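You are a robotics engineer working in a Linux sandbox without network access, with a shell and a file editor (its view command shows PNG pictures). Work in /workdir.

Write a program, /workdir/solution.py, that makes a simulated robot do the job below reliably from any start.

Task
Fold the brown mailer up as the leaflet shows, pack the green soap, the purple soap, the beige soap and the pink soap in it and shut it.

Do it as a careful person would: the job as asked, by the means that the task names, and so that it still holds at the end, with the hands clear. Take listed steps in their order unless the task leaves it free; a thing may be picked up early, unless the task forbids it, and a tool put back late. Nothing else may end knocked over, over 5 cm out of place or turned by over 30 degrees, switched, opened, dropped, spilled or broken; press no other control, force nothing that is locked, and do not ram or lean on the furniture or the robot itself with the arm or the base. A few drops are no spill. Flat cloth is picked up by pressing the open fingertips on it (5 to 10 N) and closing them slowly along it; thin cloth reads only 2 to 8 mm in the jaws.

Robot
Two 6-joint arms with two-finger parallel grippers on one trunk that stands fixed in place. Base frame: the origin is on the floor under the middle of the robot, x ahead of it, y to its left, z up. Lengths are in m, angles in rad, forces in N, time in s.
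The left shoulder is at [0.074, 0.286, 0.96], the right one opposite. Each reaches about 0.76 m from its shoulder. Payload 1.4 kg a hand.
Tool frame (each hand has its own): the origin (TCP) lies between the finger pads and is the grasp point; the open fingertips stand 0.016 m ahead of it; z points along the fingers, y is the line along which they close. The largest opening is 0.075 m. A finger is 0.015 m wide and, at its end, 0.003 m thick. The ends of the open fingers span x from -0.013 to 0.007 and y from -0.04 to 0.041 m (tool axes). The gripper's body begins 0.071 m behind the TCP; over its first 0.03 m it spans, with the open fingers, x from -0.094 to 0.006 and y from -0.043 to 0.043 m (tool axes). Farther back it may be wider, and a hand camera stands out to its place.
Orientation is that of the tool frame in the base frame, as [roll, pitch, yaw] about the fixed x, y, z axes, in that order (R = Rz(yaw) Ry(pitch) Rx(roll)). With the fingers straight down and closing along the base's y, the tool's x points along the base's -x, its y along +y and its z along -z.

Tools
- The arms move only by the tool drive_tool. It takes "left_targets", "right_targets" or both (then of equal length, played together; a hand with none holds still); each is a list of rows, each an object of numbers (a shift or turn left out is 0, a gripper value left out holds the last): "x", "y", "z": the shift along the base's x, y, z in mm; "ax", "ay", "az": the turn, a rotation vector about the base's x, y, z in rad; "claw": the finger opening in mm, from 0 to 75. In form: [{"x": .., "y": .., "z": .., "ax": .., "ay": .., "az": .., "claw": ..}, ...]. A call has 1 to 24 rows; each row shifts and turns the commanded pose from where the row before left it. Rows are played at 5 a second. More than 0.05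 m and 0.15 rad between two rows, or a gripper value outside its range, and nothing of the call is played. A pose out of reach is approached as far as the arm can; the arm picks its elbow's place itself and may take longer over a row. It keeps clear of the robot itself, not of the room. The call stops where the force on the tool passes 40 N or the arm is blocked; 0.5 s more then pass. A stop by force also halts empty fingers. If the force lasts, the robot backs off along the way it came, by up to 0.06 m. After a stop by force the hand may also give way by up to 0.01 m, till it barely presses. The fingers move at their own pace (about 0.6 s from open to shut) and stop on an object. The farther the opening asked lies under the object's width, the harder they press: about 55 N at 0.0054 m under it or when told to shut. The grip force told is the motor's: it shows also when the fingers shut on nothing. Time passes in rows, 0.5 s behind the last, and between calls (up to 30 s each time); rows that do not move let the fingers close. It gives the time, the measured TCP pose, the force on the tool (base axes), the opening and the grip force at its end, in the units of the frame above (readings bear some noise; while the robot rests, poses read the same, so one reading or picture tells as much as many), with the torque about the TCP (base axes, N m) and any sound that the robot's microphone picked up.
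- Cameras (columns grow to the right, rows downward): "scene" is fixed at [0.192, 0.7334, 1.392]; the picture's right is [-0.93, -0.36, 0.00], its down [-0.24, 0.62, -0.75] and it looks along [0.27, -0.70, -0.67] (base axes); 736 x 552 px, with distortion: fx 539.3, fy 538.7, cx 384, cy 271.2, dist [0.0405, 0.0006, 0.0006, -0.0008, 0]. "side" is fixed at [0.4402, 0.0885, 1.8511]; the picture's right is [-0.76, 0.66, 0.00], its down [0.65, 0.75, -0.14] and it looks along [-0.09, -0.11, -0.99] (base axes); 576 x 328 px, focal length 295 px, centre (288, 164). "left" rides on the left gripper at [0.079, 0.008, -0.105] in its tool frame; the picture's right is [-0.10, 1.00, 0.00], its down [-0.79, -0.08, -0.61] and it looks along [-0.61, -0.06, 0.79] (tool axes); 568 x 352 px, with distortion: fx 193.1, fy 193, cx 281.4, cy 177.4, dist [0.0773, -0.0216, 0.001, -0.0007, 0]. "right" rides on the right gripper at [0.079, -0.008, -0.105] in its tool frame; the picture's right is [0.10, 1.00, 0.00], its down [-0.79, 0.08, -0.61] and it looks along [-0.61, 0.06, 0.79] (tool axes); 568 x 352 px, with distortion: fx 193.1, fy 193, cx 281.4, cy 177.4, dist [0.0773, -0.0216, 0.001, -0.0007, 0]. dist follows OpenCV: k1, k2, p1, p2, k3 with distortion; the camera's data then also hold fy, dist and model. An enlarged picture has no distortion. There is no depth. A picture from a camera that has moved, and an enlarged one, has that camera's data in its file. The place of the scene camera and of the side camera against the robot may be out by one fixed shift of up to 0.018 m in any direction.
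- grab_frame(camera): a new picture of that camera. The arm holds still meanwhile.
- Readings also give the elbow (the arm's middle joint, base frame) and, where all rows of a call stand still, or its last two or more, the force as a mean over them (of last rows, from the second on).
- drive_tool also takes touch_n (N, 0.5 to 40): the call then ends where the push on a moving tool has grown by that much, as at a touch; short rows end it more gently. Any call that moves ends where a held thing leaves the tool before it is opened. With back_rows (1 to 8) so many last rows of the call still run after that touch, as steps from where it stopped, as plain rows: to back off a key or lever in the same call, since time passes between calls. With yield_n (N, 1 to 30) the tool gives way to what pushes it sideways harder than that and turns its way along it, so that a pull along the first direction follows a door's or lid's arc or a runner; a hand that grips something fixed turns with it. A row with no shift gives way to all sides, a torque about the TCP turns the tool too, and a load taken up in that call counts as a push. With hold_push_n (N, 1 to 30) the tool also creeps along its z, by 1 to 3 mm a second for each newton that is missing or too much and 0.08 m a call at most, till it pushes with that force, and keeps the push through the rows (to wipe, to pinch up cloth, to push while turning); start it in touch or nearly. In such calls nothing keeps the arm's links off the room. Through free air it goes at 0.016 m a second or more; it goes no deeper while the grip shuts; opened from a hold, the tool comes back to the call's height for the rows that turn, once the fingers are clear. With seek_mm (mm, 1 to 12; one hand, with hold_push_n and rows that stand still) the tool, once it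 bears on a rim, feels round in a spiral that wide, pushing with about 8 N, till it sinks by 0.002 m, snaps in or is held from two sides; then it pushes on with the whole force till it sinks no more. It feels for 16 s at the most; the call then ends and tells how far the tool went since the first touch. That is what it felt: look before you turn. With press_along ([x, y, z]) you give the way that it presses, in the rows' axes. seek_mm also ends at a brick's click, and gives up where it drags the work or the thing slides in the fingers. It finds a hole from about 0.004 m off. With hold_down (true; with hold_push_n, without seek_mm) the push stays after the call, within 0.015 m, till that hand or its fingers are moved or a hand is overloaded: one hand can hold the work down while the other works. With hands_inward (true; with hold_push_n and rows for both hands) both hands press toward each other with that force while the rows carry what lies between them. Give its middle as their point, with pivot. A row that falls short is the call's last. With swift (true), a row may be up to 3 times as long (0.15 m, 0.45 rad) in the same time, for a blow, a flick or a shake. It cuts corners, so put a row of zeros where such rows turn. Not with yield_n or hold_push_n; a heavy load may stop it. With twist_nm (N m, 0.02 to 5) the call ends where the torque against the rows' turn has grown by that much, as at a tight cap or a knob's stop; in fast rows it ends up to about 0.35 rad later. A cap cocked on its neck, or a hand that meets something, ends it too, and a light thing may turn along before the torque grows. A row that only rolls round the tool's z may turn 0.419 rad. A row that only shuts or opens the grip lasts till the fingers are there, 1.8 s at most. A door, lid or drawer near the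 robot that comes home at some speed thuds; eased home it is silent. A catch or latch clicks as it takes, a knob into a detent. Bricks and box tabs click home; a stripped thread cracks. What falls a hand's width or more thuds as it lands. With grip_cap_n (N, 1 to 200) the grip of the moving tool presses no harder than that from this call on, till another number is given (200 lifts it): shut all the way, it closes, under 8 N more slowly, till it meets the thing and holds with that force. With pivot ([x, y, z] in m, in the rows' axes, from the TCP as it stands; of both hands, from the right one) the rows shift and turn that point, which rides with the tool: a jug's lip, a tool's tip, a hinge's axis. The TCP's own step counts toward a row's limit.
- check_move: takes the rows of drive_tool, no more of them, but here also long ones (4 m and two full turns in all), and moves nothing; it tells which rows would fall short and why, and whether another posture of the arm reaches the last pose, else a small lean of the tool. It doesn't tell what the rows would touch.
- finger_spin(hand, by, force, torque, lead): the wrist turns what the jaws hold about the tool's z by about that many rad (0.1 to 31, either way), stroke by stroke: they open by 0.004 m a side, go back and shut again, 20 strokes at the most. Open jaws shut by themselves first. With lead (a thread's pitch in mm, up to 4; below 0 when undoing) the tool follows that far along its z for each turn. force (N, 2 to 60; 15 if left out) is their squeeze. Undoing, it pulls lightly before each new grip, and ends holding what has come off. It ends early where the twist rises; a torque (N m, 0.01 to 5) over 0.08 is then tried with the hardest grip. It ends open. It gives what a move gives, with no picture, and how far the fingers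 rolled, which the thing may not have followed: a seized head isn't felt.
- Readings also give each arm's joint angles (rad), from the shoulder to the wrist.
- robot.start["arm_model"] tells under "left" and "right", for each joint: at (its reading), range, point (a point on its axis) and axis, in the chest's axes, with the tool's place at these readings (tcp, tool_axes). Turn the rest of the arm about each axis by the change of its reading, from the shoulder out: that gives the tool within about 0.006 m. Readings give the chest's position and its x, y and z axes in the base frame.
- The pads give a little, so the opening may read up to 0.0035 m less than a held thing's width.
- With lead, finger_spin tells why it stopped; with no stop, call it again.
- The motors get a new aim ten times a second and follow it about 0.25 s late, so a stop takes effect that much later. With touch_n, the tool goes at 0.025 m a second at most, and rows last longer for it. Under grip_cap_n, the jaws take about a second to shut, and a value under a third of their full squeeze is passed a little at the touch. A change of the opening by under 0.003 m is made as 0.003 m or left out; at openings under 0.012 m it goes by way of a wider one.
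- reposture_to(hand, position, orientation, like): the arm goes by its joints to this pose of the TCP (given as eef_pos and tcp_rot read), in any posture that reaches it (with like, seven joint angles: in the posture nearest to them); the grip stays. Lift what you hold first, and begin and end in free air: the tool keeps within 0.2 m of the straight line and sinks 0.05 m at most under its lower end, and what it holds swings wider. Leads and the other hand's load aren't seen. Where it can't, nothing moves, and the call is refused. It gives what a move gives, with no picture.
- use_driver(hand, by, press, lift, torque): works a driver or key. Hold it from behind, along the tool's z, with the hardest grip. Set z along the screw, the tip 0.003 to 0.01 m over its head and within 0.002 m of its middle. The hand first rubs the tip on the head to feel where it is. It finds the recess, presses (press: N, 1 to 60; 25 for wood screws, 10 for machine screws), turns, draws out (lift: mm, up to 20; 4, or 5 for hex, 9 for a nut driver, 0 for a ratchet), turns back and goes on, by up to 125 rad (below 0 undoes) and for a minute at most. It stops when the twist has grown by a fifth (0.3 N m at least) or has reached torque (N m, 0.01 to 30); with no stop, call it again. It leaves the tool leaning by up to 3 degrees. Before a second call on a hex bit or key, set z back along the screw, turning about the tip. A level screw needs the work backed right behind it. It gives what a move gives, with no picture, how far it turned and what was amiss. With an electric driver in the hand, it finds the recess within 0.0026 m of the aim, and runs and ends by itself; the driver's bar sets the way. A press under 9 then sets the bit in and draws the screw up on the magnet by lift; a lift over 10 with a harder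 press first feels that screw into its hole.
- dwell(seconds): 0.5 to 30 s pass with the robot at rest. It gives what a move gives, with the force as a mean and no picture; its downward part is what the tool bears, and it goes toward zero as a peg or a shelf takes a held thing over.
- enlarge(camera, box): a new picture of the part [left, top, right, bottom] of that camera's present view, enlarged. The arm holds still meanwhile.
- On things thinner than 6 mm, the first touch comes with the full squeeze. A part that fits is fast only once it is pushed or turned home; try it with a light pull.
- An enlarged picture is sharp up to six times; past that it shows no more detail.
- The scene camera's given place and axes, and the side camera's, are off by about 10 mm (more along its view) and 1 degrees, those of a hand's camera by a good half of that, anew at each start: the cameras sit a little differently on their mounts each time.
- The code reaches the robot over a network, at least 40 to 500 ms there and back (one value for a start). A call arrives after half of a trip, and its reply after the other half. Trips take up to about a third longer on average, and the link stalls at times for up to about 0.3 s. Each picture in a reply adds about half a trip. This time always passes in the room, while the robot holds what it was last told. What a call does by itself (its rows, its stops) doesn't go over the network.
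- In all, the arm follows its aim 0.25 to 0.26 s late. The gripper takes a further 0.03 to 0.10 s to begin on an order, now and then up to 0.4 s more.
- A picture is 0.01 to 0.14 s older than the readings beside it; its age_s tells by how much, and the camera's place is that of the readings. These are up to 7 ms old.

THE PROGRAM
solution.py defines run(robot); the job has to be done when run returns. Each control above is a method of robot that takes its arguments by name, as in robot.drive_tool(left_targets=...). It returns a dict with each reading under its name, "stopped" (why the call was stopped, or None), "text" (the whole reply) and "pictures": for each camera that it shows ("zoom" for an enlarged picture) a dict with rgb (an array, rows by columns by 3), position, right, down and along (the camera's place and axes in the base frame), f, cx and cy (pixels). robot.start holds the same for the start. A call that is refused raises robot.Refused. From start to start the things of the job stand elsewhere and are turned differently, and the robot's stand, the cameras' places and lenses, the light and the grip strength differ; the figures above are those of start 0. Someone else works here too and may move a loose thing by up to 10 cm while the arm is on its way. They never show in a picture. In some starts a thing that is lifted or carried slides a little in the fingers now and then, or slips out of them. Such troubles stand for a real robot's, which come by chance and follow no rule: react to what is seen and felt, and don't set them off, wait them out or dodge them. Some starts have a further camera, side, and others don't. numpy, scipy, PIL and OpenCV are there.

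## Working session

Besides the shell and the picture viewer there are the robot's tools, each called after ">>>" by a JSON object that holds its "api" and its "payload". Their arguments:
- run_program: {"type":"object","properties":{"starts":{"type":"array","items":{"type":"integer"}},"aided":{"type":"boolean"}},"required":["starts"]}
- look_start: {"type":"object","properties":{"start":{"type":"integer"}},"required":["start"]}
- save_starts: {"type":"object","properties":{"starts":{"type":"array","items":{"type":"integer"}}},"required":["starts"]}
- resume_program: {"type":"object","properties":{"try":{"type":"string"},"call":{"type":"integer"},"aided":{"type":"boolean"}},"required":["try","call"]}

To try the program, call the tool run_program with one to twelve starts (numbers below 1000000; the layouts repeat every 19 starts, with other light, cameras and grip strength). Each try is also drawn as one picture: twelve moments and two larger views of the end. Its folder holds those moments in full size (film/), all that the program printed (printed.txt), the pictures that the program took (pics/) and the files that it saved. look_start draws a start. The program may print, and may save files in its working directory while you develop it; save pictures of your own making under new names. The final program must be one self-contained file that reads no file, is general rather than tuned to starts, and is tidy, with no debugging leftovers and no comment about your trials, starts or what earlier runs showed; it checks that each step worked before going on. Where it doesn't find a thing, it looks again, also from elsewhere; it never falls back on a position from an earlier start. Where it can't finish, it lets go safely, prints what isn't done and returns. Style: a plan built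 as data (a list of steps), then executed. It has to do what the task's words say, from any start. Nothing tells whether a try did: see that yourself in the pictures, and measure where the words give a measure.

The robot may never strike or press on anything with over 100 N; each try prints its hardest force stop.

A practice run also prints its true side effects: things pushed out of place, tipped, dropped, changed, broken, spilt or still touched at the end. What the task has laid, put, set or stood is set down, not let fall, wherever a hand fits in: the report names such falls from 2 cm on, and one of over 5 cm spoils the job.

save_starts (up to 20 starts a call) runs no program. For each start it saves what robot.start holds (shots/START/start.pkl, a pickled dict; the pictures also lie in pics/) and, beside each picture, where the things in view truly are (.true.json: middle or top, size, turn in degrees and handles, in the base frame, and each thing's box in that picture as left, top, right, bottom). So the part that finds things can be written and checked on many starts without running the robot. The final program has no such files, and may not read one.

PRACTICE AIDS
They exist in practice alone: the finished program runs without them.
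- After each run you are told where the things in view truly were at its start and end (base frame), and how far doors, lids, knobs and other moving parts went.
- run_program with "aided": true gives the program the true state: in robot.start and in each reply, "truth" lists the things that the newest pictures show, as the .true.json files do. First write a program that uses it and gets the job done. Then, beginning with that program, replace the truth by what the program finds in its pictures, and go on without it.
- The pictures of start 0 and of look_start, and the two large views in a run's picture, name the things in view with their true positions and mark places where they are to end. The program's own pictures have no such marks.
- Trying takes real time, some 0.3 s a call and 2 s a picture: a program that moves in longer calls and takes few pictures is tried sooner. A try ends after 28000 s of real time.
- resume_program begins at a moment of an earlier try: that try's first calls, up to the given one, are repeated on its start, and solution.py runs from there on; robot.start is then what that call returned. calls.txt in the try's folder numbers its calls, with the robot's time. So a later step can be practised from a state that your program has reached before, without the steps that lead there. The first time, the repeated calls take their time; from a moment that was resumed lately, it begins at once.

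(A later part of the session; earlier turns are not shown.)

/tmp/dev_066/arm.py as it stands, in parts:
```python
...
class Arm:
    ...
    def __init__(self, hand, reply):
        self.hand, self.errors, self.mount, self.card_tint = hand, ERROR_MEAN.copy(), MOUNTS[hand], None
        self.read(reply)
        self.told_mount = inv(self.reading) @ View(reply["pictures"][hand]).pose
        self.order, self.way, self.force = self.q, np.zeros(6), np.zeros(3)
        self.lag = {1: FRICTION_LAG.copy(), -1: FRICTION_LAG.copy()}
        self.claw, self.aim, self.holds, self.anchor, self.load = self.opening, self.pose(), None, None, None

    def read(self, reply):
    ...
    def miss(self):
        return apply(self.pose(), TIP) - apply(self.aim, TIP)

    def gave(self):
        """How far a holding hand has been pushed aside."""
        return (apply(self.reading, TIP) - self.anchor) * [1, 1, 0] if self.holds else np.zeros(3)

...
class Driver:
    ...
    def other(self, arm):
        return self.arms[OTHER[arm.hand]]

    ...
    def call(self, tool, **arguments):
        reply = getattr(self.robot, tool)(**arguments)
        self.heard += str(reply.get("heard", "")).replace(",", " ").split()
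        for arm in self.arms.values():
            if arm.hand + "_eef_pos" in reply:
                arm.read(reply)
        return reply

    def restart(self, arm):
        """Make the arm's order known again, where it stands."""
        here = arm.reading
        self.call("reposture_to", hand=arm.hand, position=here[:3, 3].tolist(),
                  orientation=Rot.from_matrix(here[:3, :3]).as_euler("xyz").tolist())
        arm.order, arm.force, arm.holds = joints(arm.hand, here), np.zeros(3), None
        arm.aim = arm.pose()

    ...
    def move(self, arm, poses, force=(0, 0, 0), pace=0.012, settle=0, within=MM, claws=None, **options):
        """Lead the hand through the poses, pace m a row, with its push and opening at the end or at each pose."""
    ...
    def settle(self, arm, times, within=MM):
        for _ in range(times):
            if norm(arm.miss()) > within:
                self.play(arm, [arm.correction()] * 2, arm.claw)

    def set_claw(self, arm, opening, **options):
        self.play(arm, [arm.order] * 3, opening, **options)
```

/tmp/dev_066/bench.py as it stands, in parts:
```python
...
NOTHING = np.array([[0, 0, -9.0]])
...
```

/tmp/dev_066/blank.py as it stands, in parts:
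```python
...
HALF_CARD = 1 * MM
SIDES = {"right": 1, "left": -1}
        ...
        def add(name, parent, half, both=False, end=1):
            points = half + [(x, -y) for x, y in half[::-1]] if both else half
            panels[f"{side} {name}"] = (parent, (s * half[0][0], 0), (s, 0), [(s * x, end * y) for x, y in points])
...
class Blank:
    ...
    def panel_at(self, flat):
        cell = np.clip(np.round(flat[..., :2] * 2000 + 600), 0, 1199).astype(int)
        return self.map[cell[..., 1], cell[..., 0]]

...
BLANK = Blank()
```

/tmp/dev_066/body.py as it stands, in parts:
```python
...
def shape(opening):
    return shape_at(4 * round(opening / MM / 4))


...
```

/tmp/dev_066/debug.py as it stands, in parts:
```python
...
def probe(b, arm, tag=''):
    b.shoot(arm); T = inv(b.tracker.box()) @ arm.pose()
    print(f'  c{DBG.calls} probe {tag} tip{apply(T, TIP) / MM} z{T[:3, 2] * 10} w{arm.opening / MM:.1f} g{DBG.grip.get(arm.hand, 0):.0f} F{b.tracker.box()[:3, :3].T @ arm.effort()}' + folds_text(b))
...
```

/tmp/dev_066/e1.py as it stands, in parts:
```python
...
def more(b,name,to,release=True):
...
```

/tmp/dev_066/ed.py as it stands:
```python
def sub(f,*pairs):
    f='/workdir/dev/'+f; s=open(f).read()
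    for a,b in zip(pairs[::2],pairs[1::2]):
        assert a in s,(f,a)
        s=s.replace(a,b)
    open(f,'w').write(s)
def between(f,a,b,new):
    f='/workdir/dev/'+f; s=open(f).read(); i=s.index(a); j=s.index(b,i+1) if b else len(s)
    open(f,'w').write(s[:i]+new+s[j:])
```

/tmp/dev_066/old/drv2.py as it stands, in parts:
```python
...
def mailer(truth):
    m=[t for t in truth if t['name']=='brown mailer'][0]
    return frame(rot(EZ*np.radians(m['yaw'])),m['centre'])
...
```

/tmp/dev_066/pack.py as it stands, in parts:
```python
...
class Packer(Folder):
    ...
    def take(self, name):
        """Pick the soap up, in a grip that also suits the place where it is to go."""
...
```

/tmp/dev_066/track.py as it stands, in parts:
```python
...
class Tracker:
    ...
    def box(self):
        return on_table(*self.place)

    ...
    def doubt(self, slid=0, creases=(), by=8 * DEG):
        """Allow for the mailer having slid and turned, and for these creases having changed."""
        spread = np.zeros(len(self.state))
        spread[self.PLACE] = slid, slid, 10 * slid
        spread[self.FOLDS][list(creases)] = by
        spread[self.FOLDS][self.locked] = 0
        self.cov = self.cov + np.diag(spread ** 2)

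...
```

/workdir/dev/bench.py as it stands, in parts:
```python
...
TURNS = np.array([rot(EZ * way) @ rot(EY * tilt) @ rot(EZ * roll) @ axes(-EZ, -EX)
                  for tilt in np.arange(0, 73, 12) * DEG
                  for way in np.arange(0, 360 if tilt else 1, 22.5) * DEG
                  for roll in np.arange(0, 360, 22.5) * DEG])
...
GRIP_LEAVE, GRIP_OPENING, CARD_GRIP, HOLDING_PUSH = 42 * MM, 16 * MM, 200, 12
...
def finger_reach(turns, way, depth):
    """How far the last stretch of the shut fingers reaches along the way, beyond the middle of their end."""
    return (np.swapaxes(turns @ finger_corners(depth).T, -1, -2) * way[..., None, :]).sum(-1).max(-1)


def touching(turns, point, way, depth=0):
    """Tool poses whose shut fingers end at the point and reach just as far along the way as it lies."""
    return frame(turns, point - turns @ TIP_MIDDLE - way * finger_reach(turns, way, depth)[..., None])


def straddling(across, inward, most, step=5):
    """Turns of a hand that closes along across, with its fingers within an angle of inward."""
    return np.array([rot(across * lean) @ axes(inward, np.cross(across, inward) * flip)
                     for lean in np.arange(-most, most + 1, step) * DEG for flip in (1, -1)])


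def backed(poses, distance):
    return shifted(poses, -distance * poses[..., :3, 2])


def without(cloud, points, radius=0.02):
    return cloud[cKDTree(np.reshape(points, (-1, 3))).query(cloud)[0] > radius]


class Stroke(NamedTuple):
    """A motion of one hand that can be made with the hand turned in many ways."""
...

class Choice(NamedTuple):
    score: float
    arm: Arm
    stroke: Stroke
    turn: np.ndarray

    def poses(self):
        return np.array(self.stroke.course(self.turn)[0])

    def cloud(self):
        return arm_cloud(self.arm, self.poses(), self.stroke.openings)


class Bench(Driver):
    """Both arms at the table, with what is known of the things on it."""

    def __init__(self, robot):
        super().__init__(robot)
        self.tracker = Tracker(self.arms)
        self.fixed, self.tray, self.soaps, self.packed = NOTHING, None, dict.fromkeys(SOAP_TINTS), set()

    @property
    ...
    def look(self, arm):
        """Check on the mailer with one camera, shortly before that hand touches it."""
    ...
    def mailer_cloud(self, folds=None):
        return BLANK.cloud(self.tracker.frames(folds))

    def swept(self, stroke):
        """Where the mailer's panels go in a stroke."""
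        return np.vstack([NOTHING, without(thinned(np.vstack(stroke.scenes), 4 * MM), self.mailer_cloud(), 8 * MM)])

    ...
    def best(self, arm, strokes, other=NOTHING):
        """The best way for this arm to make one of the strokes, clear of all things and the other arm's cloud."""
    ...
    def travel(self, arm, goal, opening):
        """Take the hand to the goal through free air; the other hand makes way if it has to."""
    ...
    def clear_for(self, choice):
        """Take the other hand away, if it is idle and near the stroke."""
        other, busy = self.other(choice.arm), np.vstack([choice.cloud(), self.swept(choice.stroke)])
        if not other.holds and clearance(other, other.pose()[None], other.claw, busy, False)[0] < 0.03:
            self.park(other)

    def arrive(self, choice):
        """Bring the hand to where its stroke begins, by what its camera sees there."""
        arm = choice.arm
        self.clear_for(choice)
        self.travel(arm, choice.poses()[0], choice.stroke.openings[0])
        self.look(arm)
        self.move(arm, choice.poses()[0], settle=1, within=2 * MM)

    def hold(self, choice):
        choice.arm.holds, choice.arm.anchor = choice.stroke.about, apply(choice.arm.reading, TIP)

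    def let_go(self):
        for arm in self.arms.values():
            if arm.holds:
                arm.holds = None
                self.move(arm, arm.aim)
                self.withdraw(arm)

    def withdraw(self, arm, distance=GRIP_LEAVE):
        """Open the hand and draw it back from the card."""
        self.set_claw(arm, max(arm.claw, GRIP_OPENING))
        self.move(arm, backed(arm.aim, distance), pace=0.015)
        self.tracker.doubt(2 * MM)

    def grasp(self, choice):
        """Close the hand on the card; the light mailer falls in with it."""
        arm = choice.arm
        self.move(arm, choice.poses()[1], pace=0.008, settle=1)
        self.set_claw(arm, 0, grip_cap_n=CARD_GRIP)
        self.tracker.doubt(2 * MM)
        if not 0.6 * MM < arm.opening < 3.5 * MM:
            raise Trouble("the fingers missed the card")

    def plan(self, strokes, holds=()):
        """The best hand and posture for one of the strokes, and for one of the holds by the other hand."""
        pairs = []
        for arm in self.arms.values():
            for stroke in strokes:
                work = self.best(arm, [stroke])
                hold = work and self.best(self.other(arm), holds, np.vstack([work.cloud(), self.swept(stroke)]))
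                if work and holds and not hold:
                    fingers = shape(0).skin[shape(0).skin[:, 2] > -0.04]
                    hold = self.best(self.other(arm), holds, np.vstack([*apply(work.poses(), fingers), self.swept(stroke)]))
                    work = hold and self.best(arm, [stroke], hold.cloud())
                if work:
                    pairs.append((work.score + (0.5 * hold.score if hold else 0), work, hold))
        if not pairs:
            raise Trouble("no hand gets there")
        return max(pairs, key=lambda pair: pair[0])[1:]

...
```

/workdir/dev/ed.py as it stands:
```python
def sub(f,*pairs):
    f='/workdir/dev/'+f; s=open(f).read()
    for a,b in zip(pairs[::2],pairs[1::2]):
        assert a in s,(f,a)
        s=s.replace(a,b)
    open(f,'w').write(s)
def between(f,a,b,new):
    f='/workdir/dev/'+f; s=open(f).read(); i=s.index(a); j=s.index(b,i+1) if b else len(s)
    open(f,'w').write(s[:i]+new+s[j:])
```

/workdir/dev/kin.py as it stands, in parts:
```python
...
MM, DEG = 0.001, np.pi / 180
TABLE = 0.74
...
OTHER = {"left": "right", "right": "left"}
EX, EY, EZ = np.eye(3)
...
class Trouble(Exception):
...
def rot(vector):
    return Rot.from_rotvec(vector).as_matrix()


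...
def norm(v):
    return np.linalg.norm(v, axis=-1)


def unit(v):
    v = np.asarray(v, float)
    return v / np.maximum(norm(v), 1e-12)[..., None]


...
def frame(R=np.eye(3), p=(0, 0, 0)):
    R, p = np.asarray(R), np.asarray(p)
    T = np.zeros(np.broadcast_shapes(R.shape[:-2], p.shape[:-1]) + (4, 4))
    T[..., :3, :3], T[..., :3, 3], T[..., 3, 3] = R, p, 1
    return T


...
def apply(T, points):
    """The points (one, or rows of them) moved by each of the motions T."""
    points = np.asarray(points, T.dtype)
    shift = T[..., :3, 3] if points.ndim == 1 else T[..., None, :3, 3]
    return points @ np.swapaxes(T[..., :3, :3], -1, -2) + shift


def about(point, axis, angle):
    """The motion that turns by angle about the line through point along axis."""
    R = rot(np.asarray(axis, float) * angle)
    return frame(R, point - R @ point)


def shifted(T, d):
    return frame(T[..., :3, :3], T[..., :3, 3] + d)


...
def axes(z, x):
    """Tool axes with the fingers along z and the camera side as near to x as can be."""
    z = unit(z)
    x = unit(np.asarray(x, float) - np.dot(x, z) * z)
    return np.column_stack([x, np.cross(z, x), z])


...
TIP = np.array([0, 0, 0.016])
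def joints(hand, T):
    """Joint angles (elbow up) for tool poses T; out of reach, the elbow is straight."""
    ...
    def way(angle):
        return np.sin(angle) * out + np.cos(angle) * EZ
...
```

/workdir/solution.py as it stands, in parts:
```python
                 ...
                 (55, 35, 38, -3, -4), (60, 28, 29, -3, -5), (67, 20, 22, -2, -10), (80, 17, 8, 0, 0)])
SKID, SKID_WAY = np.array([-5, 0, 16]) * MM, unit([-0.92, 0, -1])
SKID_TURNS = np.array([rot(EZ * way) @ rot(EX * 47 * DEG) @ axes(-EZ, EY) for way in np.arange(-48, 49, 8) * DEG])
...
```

```bash
cd /workdir; python3 - <<'E'
import sys; sys.path.insert(0,'/workdir/dev')
from ed import *
sub('bench.py','class Choice(NamedTuple):','''class Job(NamedTuple):
    """Something to be done by the best of several strokes, while the other hand may have a job that holds the mailer."""

    strokes: list
    perform: Callable   # takes the choice
    hold: object = None


class Choice(NamedTuple):''')
between('bench.py','    def plan(self',None,'''    def plan(self, job):
        """The best hand and posture for the job and for its hold, or None."""
        pairs, holds = [], job.hold.strokes if job.hold else []
        for arm in self.arms.values():
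            for stroke in job.strokes:
                work = self.best(arm, [stroke])
                hold = work and holds and self.best(self.other(arm), holds, np.vstack([work.cloud(), self.swept(stroke)]))
                if work and holds and not hold:
                    fingers = shape(0).skin[shape(0).skin[:, 2] > -0.04]
                    hold = self.best(self.other(arm), holds, np.vstack([*apply(work.poses(), fingers), self.swept(stroke)]))
                    work = hold and self.best(arm, [stroke], hold.cloud())
                if work:
                    pairs.append(Way(work.score + (0.5 * hold.score if hold else 0), job, work, hold))
        return max(pairs, key=lambda way: way.score, default=None)

    def do(self, way):
        if way.hold:
            self.clear_for(way.hold)
            way.job.hold.perform(way.hold)
            way.hold.arm.anchor = apply(way.hold.arm.reading, TIP)
        self.clear_for(way.work)
        way.job.perform(way.work)
''')
sub('bench.py','class Bench(Driver):','''class Way(NamedTuple):
    score: float
    job: Job
    work: Choice
    hold: Choice


class Bench(Driver):''',
'''    def hold(self, choice):
        choice.arm.holds, choice.arm.anchor = choice.stroke.about, apply(choice.arm.reading, TIP)

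''','',
'''        self.clear_for(choice)
        self.travel(arm, choice.poses()[0], choice.stroke.openings[0])
''','''        self.travel(arm, choice.poses()[0], choice.stroke.openings[0])
''',
'''        self.look(arm)
        self.move(arm, choice.poses()[0], settle=1, within=2 * MM)
''','''        self.look(arm)
        self.move(arm, choice.poses()[0], settle=1, within=2 * MM)
        arm.way_out = arm.aim
''')
between('bench.py','    def let_go','    def grasp','''    def let_go(self):
        """Take the hands that are at the card back to where they came from, the working one first."""
        for arm in sorted(self.arms.values(), key=lambda arm: arm.holds):
            if arm.way_out is not None:
                self.move(arm, arm.aim)
                self.set_claw(arm, max(arm.claw, GRIP_OPENING))
                self.leave(arm, arm.way_out)

    def leave(self, arm, poses, **options):
        self.move(arm, poses, **options)
        arm.way_out = arm.anchor = None
        self.tracker.doubt(2 * MM)

''')
sub('bench.py','''        arm = choice.arm
        self.move(arm, choice.poses()[1], pace=0.008, settle=1)
        self.set_claw(arm, 0, grip_cap_n=CARD_GRIP)
''','''        arm = choice.arm
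        self.arrive(choice)
        self.move(arm, choice.poses()[1], pace=0.008, settle=1)
        self.set_claw(arm, 0, grip_cap_n=CARD_GRIP)
''')
sub('arm.py','self.claw, self.aim, self.holds, self.anchor, self.load = self.opening, self.pose(), None, None, None\n',
'''self.claw, self.aim = self.opening, self.pose()
        self.way_out = None     # while it is at the card: a pose to draw back to
        self.anchor = None      # while it holds the mailer: where its fingertips were at first
        self.load = None

    @property
    def holds(self):
        return self.anchor is not None
''','arm.order, arm.force, arm.holds = joints(arm.hand, here), np.zeros(3), None','arm.order, arm.force = joints(arm.hand, here), np.zeros(3)')
E
cat > dev/skills.py <<'E'


# ---------------------------------------------------------------- folding

SET_SHARE, SET_START = 0.57, 10 * DEG
FRONT, BACK, LID, FLAP = (BLANK.index[name] for name in ("front wall", "back wall", "lid", "tuck flap"))
CREASE_STIFFNESS = BLANK.hinged * [1.2 if "wing" in name else 2.1 for name in BLANK.names]


def set_by(rest, angle):
    """Where creases come to rest once they have been bent to the angle."""
    return np.maximum(rest, SET_SHARE * (angle - SET_START))


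def moments(rest, folds):
    return CREASE_STIFFNESS * (folds - set_by(rest, folds))


class Spot:
    """A place on a panel's rim (mm, in the flat drawing), to be pushed from behind at a depth from the rim."""

    def __init__(self, x, y, depth=11):
        self.point, self.depth = np.array([x, y, 0]) * MM, depth * MM
        nearest = np.argmin(norm(BLANK.points - self.point) + BLANK.at_root)
        self.panel, self.out = BLANK.owner[nearest], BLANK.normals[nearest]
        outward = BLANK.outward[self.panel]
        self.length = (self.point - BLANK.crease[self.panel]) @ outward
        self.root = frame(axes(EZ, np.cross(EZ, outward)), self.point - self.length * outward)

    def rim(self, frames):
        """The spot's place, the way out of the panel there, and the way in which it is pushed."""
        T = frames[self.panel]
        return apply(T, self.point), T[:3, :3] @ self.out, T[:3, 2]

    def lever(self, frames, crease):
        """How the spot moves with a crease that carries it."""
        hinges, ways = BLANK.hinges(frames)
        edge, out, _ = self.rim(frames)
        return np.cross(ways[crease], edge - self.depth / 2 * out - hinges[crease])

    def touched(self, frames, turns):
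        """Tool poses in which the shut fingers reach past the rim and touch the panel, how squarely they bear,
        and how much they do so with their side instead of their end."""
        edge, out, normal = self.rim(frames)
        along, ahead = np.cross(out, normal), turns[..., 2]
        flat = unit(ahead - (ahead @ along)[..., None] * along)
        on_face = (flat @ normal > 0)[..., None]
        side = np.where(on_face, normal, np.cross(flat, along))
        pose = touching(turns, edge - normal * HALF_CARD + self.depth * np.where(on_face, -out, flat), side, self.depth)
        return pose, side @ normal, finger_reach(turns, normal, 1) - finger_reach(turns, normal, 0)


class Grip:
    """Where the fingertips lie on a panel that is held by its faces (mm, in the flat drawing), and how they point."""

    def __init__(self, x, y, inward, lean):
        self.tips, self.inward, self.lean = np.array([x, y, 0]) * MM, unit([*inward, 0]), lean
        self.panel = BLANK.panel_at(self.tips)


FRONT_RIM = [Spot(x, -108.3) for x in (25, -25, 56, -56)]
FRONT_GRIPS = [Grip(x, -85, (0, 1), 54) for x in (30, -30, 55, -55)]
EAR_GRIPS = {side: [Grip(s * x, y, (-s, -1.1), 15) for x, y in ((112, 85), (112, 89), (108, 90))] for side, s in SIDES.items()}
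FLAP_GRIPS = [Grip(x, 238, (0, -1), 60) for x in (0, 40, -40)]
SIDE_PARTS = {side: [BLANK.index[f"{side} {name}"] for name in ("outer wall", "wall top", "inner wall", "front ear", "back ear")]
              for side in SIDES}
ROLLED = np.array([89.5, 83.5, 96.2, 89.5, 89.5]) * DEG
SKID, SKID_WAY = np.array([-5, 0, 16]) * MM, unit([-0.92, 0, -1])
SKID_TURNS = np.array([rot(EZ * way) @ rot(EX * 47 * DEG) @ axes(-EZ, EY) for way in np.arange(-48, 49, 8) * DEG])

# The inner finger's x and z and the opening (mm), and the push outward and upward (N).
ROLL = np.array([(87, 88, 60, -2, 0), (68, 84, 60, -3, -1), (55, 72, 60, -3, -3), (50, 55, 60, -3, -5), (51, 44, 54, -3, -5),
                 (55, 35, 38, -3, -4), (60, 28, 29, -3, -5), (67, 20, 22, -2, -10), (80, 17, 8, 0, 0)])
# The lid's and the flap's angle (degrees), then the lower finger's y and z (mm); the opening (mm), and the push along y and z (N).
TUCK = np.array([(0, 0, 35, 0, 0), (50, 90, 35, 1.5, -1), (52, 112, 35, 2.5, -1), (60, 112, 35, 2.5, -1), (70, 109, 35, 2.5, -1.5)])
SHUT = np.array([(-64, 52, 44, 1, -1.5), (-67, 36, 50, 0, -2), (-67, 18, 50, 0, -8)])


class Folder(Bench):
    """The jobs by which the hands work the card."""

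    def angle(self, name):
        return self.tracker.folds[BLANK.index[name]] / DEG

    def folded(self, angles):
        """The present folds, with these creases at other angles (degrees)."""
        folds = self.tracker.folds.copy()
        folds[[BLANK.index[name] for name in angles]] = np.array(list(angles.values())) * DEG
        return folds

    def expect(self, folds, creases, slid=3 * MM):
        """These creases were worked, and should now stand as in folds."""
        self.tracker.doubt(slid, np.nonzero(self.tracker.folds > 10 * DEG)[0], DEG)
        self.tracker.doubt(0, creases)
        self.tracker.folds[:] = np.where(self.tracker.locked, self.tracker.folds, folds)

    def land(self, arm):
        """Bear lightly on what lies under the fingertips; gives how much higher it lies than was thought."""
        self.move(arm, arm.aim, -6 * EZ)
        return min(max(arm.miss()[2], -3 * MM), 4 * MM)

    def pinching(self, spot, heel, tilts, widths):
        """One finger stands heel behind the spot's crease, and the hand leans back about it."""
        foot = np.array([0, heel, HALF_CARD])
        above = EZ * (0.015 + spot.length * np.sin(self.tracker.folds[spot.panel]))

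        def course(turns):
            poses = [about(foot + 2 * MM * EY, -EX, tilt) @ touching(turns, foot - EY * width / 2, -EZ) for tilt, width in zip(tilts, widths)]
            return self.tracker.box() @ spot.root @ np.array([shifted(poses[0], above), *poses]), -4 * turns[..., 2, 2] - 4
        scene = without(self.mailer_cloud()[BLANK.skin_owner != spot.panel], apply(self.tracker.box() @ spot.root, foot), 0.07)
        return Stroke(course, straddling(EY, -EZ, 35), [scene] * (len(widths) + 1), [widths[0], *widths], press=20)

    def pinch(self, spots, top, setting=0):
        """Take a panel a stretch further toward the angle top, between one finger on its rim and one behind its crease."""
        rest, panel, length = self.tracker.folds.copy(), spots[0].panel, spots[0].length
        flat, heel = rest[panel] < 8 * DEG, min(46 * MM, 67 * MM - length * np.cos(rest[panel]))
        tilts = np.linspace(-2, 36 if flat else 46, 5) * DEG
        angles = tilts + np.arcsin(np.minimum(np.sin(rest[panel]) + heel / length * np.sin(tilts), max(0.85, np.sin(rest[panel]))))
        if angles[-1] - tilts[-1] > 50 * DEG:
            angles = np.r_[angles, np.linspace(angles[-1], (top if heel > 36 * MM else 130) * DEG, 4)[1:]]
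            tilts = np.r_[tilts, [tilts[-1]] * 3]
        across = angles - tilts
        widths = np.where(across < np.pi / 2, heel * np.cos(tilts) + length * np.cos(across), heel * np.sin(angles) / np.sin(np.maximum(across, 1)))
        widths = np.r_[widths[0] + 7 * MM, widths - MM]

        def perform(work):
            self.arrive(work)
            arm, poses = work.arm, work.poses()
            self.move(arm, poses[1], pace=0.008)
            poses = shifted(poses, self.land(arm) * EZ)
            self.move(arm, poses[2], -9 * EZ, claws=widths[1] - 5 * MM * flat, grip_cap_n=9 if flat else 30)
            self.set_claw(arm, arm.claw)
            if flat:
                self.move(arm, poses[2], -20 * EZ)
                self.set_claw(arm, widths[1] - 14 * MM, grip_cap_n=6)
            self.move(arm, poses[2:], np.outer(np.interp(angles / DEG, [120, 150], [-20, -24]), EZ), claws=None if flat else widths[1:])
            self.probe(arm, 'up')
            if angles[-1] > 135 * DEG and setting:
                self.call("dwell", seconds=setting)
            self.move(arm, poses[:1:-1][1:], -7 * EZ, claws=np.minimum(widths[::-1][1:-1] + 8 * MM, widths[0]))
            self.leave(arm, poses[0], claws=widths[0])
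            self.expect(set_by(rest, self.folded({BLANK.names[panel]: angles[-1] / DEG})), [panel], 5 * MM)
        return Job([self.pinching(spot, heel, np.r_[tilts[0], tilts], widths) for spot in spots], perform)

    def gripped(self, grip, states, turns):
        local = frame(turns, grip.tips - turns @ TIP)
        return [self.tracker.frames(folds)[grip.panel] @ local for folds in states]

    def gripping(self, grip, states, press):
        """The stroke that takes a panel by its faces and follows it through these folds."""
        def course(turns):
            poses = self.gripped(grip, states, turns)
            return [backed(poses[0], GRIP_LEAVE), *poses], turns[..., 2] @ grip.inward
        held = [self.mailer_cloud(folds)[BLANK.skin_owner != grip.panel] for folds in states]
        openings = [GRIP_OPENING] * 2 + [4 * MM] * (len(held) - 1)
        return Stroke(course, straddling(EZ, grip.inward, grip.lean, 3), [self.mailer_cloud(), *held], openings, grip, press)

    def grip(self, grips):
        """Hold the mailer down by a panel's faces."""
        def perform(work):
            self.grasp(work)
            self.move(work.arm, work.arm.aim, -HOLDING_PUSH * EZ)
        return Job([self.gripping(grip, [self.tracker.folds], HOLDING_PUSH) for grip in grips], perform)

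    def twist(self, grips, name, angle, press, keep=False):
        """Bend a crease by a grip on a panel that it carries, while the hand bears down more and more."""
        def perform(work):
            self.grasp(work)
            arm, grip, before, bent = work.arm, work.stroke.about, self.tracker.folds.copy(), self.folded({name: angle})
            self.move(arm, self.gripped(grip, np.linspace(before, bent, 12), work.turn), np.linspace(0, -press, 12)[:, None] * EZ)
            self.probe(arm, 'twisted')
            left = bent if keep else set_by(before, bent)
            arm.way_out = backed(self.gripped(grip, [left], work.turn)[0], GRIP_LEAVE)
            if not keep:
                self.move(arm, self.gripped(grip, np.linspace(bent, left, 8), work.turn), np.linspace(-press, -2, 8)[:, None] * EZ)
            self.expect(left, np.nonzero(BLANK.carries[:, grip.panel])[0], 5 * MM)
        keys = np.linspace(self.tracker.folds, self.folded({name: angle}), 3)
        return Job([self.gripping(grip, keys, press) for grip in grips], perform)

    def pressing(self, x, y, opening):
        """The stroke that stands the fingertips on the flat card, to both sides of the place x, y (mm)."""
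        place = np.array([x * MM, y * MM, HALF_CARD])

        def course(turns):
            pose = self.tracker.box() @ touching(turns, place, -EZ)
            feet = np.abs(place) + np.abs(turns[..., 1]) * opening / 2
            return [shifted(backed(pose, 0.012), 0.012 * EZ), pose], np.where((feet[..., 0] < 0.08) & (feet[..., 1] < 0.1), -turns[..., 2, 2], -9)
        turns = np.vstack([straddling(rot(EZ * way) @ EX, -EZ, 45, 15) for way in np.arange(0, 180, 15) * DEG])
        cloud = self.mailer_cloud()
        return Stroke(course, turns, [cloud[cloud[:, 2] > TABLE + 4 * MM]] * 2, [opening] * 2, None, HOLDING_PUSH)

    def press(self, places, opening):
        """Hold the flat card down with the fingertips."""
        def perform(work):
            self.arrive(work)
            self.move(work.arm, work.poses()[1], pace=0.008)
            self.move(work.arm, shifted(work.arm.aim, self.land(work.arm) * EZ), -HOLDING_PUSH * EZ)
        return Job([self.pressing(x, y, opening) for x, y in places], perform)

    def pushing(self, spot, states, merit=0):
        """The stroke that pushes a panel at the spot through these folds."""
        low = spot.rim(self.tracker.frames(states[0]))[0][2] < TABLE + 0.02

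        def course(turns):
            turns = self.tracker.box()[:3, :3] @ turns
            poses, square, sidelong = zip(*(spot.touched(self.tracker.frames(folds), turns) for folds in states))
            _, out, normal = spot.rim(self.tracker.frames(states[0]))
            back = 0.025 * unit(out * [1, 1, 0]) + 0.02 * EZ if low else -0.014 * normal - (0.008 + spot.depth / 2) * turns[..., 2]
            return [shifted(poses[0], back), *poses], merit + 2 - 3 * np.mean(sidelong, 0) - 9 * (np.min(square, 0) < 0.6)
        scenes = [without(self.mailer_cloud(folds), spot.rim(self.tracker.frames(folds))[0], spot.depth + 0.009) for folds in states]
        return Stroke(course, TURNS, scenes[:1] + scenes, [0] * (len(scenes) + 1), spot)

    def push(self, work, crease, states, rest=None):
        """Lead the pushing hand through these folds, after the hand that holds the mailer if that gives way."""
        arm, spot, holder = work.arm, work.stroke.about, self.other(work.arm)
        poses, forces = [], []
        for folds in states:
            frames = self.tracker.frames(folds)
            lever, normal = spot.lever(frames, crease), spot.rim(frames)[2]
            poses.append(spot.touched(frames, self.tracker.box()[:3, :3] @ work.turn)[0])
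            forces.append(normal * (0 if rest is None else moments(rest, folds)[crease] / max(lever @ normal, 0.02)))
        self.move(arm, shifted(np.array(poses), holder.gave()), forces, pace=0.008)
        arm.aim = shifted(poses[-1], holder.gave())
        self.settle(arm, 2 * (rest is not None), 2 * MM)

    def set_against(self, work):
        """Bring the pushing fingers up to their spot, or under it while the holding hand lifts the mailer."""
        arm, holder, spot = work.arm, self.other(work.arm), work.stroke.about
        edge, out, normal = spot.rim(self.tracker.frames())
        if edge[2] > TABLE + 0.02:
            return self.move(arm, shifted(work.poses()[1], -4 * MM * normal), pace=0.008, settle=3, within=1.5 * MM)
        held, push, lying = holder.aim, holder.force, edge[2] < TABLE + LOWEST_RIM
        if lying:
            self.move(holder, [held, shifted(held, 0.04 * EZ)])
        self.move(arm, shifted(work.poses()[1], 0.018 * unit(out * [1, 1, 0])), pace=0.008, settle=2)
        self.move(arm, work.poses()[1], pace=0.008, settle=1)
        if lying:
            self.move(holder, [held, held], [0 * EZ, push])

    def bend(self, name, spots, angle, hold, setting=0):
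        """Push the named crease to the angle, at one of the spots, and let it spring back against the hand."""
        crease, before, frames = BLANK.index[name], self.tracker.folds.copy(), self.tracker.frames()
        lacking = max(TABLE + LOWEST_RIM - spots[0].rim(frames)[0][2], 0)
        start = self.folded({name: (before[crease] + lacking / norm(spots[0].lever(frames, crease))) / DEG})
        keys = np.linspace(start, self.folded({name: angle}), 2 + int((angle - start[crease] / DEG) / 30))

        def perform(work):
            self.arrive(work)
            self.set_against(work)
            self.probe(work.arm, f'set miss{work.arm.miss() / MM}')
            for a, b in zip(keys, keys[1:]):
                self.push(work, crease, np.linspace(a, b, 4)[1:], before)
            self.probe(work.arm, f'bent miss{work.arm.miss() / MM} holder{self.other(work.arm).gave() / MM}')
            if setting:
                self.call("dwell", seconds=setting)
            rest = set_by(before, keys[-1])
            self.push(work, crease, np.linspace(keys[-1], rest, 6)[1:])
            self.leave(work.arm, self.pushing(work.stroke.about, [rest]).course(work.turn)[0][0])
            self.expect(rest, [crease])
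        return Job([self.pushing(spot, keys, -0.2 * k) for k, spot in enumerate(spots)], perform, hold)

    def rolling(self, side, y, folds):
        """The stroke that pushes a side wall up, rolls its inner wall over and squeezes the two together."""
        s, outer = SIDES[side], folds[SIDE_PARTS[side][0]]
        rising = [(93 + 108 * np.cos(a), 108 * np.sin(a) - 20, 60) for a in np.linspace(outer, 85 * DEG, 3)]
        path = np.array([np.add(rising[0], (14, 0, 0)), *rising, *ROLL[:, :3]]) * MM

        def course(turns):
            return [self.tracker.box() @ touching(turns, np.array([s * (x + opening / 2), y * MM, z]), -EZ) for x, z, opening in path], -turns[..., 2, 2]
        cloud, own = self.mailer_cloud(folds), np.isin(BLANK.skin_owner, SIDE_PARTS[side])
        return Stroke(course, straddling(EX, -EZ, 45), [cloud] + [cloud[~own]] * (len(path) - 1), list(path[:, 2]))

    def roll(self, side):
        """Roll a side wall in over its ears, while the other hand keeps the back wall up or the mailer down."""
        def perform(work):
            self.arrive(work)
            arm, poses, openings = work.arm, work.poses(), work.stroke.openings
            outward = self.tracker.box()[:3, 0] * SIDES[side]
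            pushes = np.vstack([[[0, 0], [0, 0], [-1, 0], [-1.5, 0]], ROLL[:, 3:]]) @ [outward, EZ]
            arm.way_out = shifted(backed(poses[-1], 0.06), 0.03 * EZ)
            self.heard.clear()
            for a, b in ((1, 5), (5, 8), (8, 11), (11, 12)):
                self.move(arm, poses[a:b], pushes[a:b], pace=0.008, claws=openings[a:b], grip_cap_n=CARD_GRIP)
                self.probe(arm, 'roll')
            for lean in (5, 7, 9, 11):
                self.move(arm, poses[-1], claws=3 * MM)
                self.set_claw(arm, 3 * MM)
                self.probe(arm, 'squeezed')
                arm.aim = arm.pose()
                self.move(arm, arm.aim, lean * (outward - EZ))
                self.set_claw(arm, 12 * MM)
                self.probe(arm, 'eased')
                if self.heard.count("click") >= 2:
                    break
            self.move(arm, arm.aim, claws=0.022)
            self.leave(arm, backed(arm.aim, 0.06))
            self.expect(self.folded(dict(zip(np.take(BLANK.names, SIDE_PARTS[side]), ROLLED / DEG))), SIDE_PARTS[side])
        stands = self.angle("back wall") > 80
        hold = self.grip(FRONT_GRIPS) if stands else self.twist(EAR_GRIPS[OTHER[side]], "back wall", 92, 12, keep=True)
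        return Job([self.rolling(side, y, self.folded({"back wall": 90})) for y in (-20, -5, 10)], perform, hold)

    def skidding(self, spot, states, beyond):
        """The stroke that bears down on the spot with the sloping side of the shut fingers, which reach beyond it."""
        above = self.mailer_cloud()[:, 2].max() - spot.rim(self.tracker.frames(states[0]))[0][2] + 0.015

        def course(turns):
            merit, turns = 3 * turns[..., 1, 2], self.tracker.box()[:3, :3] @ turns
            poses = [frame(turns, spot.rim(self.tracker.frames(folds))[0] - turns @ (SKID + beyond * SKID_WAY)) for folds in states]
            return [shifted(poses[0], above * EZ), *poses], merit
        scenes = [self.mailer_cloud(folds)[~BLANK.carries[LID, BLANK.skin_owner]] for folds in states]
        return Stroke(course, SKID_TURNS, [self.mailer_cloud(), *scenes], [0] * (len(states) + 1), press=10)

    def skid(self, name, spot, angle, beyond, presses, setting):
        """Fold the named crease by bearing down on the spot, so that the table takes the push."""
        keys = np.linspace(self.tracker.folds, self.folded({name: angle}), len(presses))

        def perform(work):
            self.arrive(work)
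            arm, poses, rest = work.arm, work.poses(), set_by(keys[0], keys[-1])
            self.move(arm, shifted(poses[1], 3 * MM * EZ), pace=0.008, settle=2, within=1.5 * MM)
            self.move(arm, poses[1:], np.outer(presses, -EZ), pace=0.008, settle=2, within=2 * MM)
            self.call("dwell", seconds=setting)
            self.probe(arm, f'set miss{arm.miss() / MM}')
            back = self.skidding(spot, np.linspace(rest, keys[-1], 3), beyond).course(work.turn)[0]
            self.leave(arm, [back[2], back[1], shifted(back[1], 0.03 * EZ)])
            self.expect(rest, [LID, FLAP], 5 * MM)
        return Job([self.skidding(spot, keys, beyond)], perform)

    def back_up(self):
        """Stand the fingertips against the back wall, just under the lid's hinge."""
        def perform(work):
            self.arrive(work)
            self.move(work.arm, work.poses()[1], pace=0.006, settle=1)
        return Job([self.pushing(Spot(0, 108.3, 10), [self.tracker.folds])], perform)

    def tuck(self):
        """The lower of the parted fingers pushes the flap in behind the front wall, the upper one takes the lid down."""
        inward, across = unit([0, 1, -1]), unit([0, 1, 1])
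        keys = [np.maximum(self.tracker.folds, self.folded({"lid": lid, "tuck flap": flap})) for lid, flap in TUCK[:, :2]]
        tips = [apply(BLANK.frames(np.eye(4), folds)[FLAP], (0, 0.249, -HALF_CARD)) for folds in keys]
        tips = [tips[0] - 0.02 * inward, *tips, *(SHUT[:, :2] * MM @ [EY, EZ])]
        rows = np.vstack([TUCK[:1], TUCK, SHUT])
        openings = rows[:, 2] * MM

        def course(turns):
            poses = [self.tracker.box() @ touching(turns, tip + across * opening / 2, inward) for tip, opening in zip(tips, openings)]
            return poses, 2 * turns[..., 2] @ inward

        def perform(work):
            self.arrive(work)
            arm, holder = work.arm, self.other(work.arm)
            for pose, push, opening in list(zip(work.poses(), rows[:, 3:] @ self.tracker.box()[:3, 1:3].T, openings))[1:]:
                self.move(arm, shifted(pose, holder.gave()), push, pace=0.008, claws=opening)
                arm.aim = shifted(pose, holder.gave())
                self.settle(arm, 2 * (push[2] > -5), 2 * MM)
                self.probe(arm, f'miss{arm.miss() / MM} holder{holder.gave() / MM}')
            self.call("dwell", seconds=5)
            self.leave(arm, [arm.aim, shifted(arm.aim, 0.06 * EZ)])
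            self.expect(self.folded({"lid": 90, "tuck flap": 89}), [LID, FLAP], 5 * MM)
        stroke = Stroke(course, straddling(across, inward, 35), [self.mailer_cloud()] + [NOTHING] * (len(tips) - 1), list(openings))
        return Job([stroke], perform, self.back_up())
E
python3 - <<'E'
import sys; sys.path.insert(0,'/workdir/dev')
from ed import *
sub('skills.py','SKID, SKID_WAY =','LOWEST_RIM = 13 * MM\nSKID, SKID_WAY =')
E
```

```text
(no output)
```

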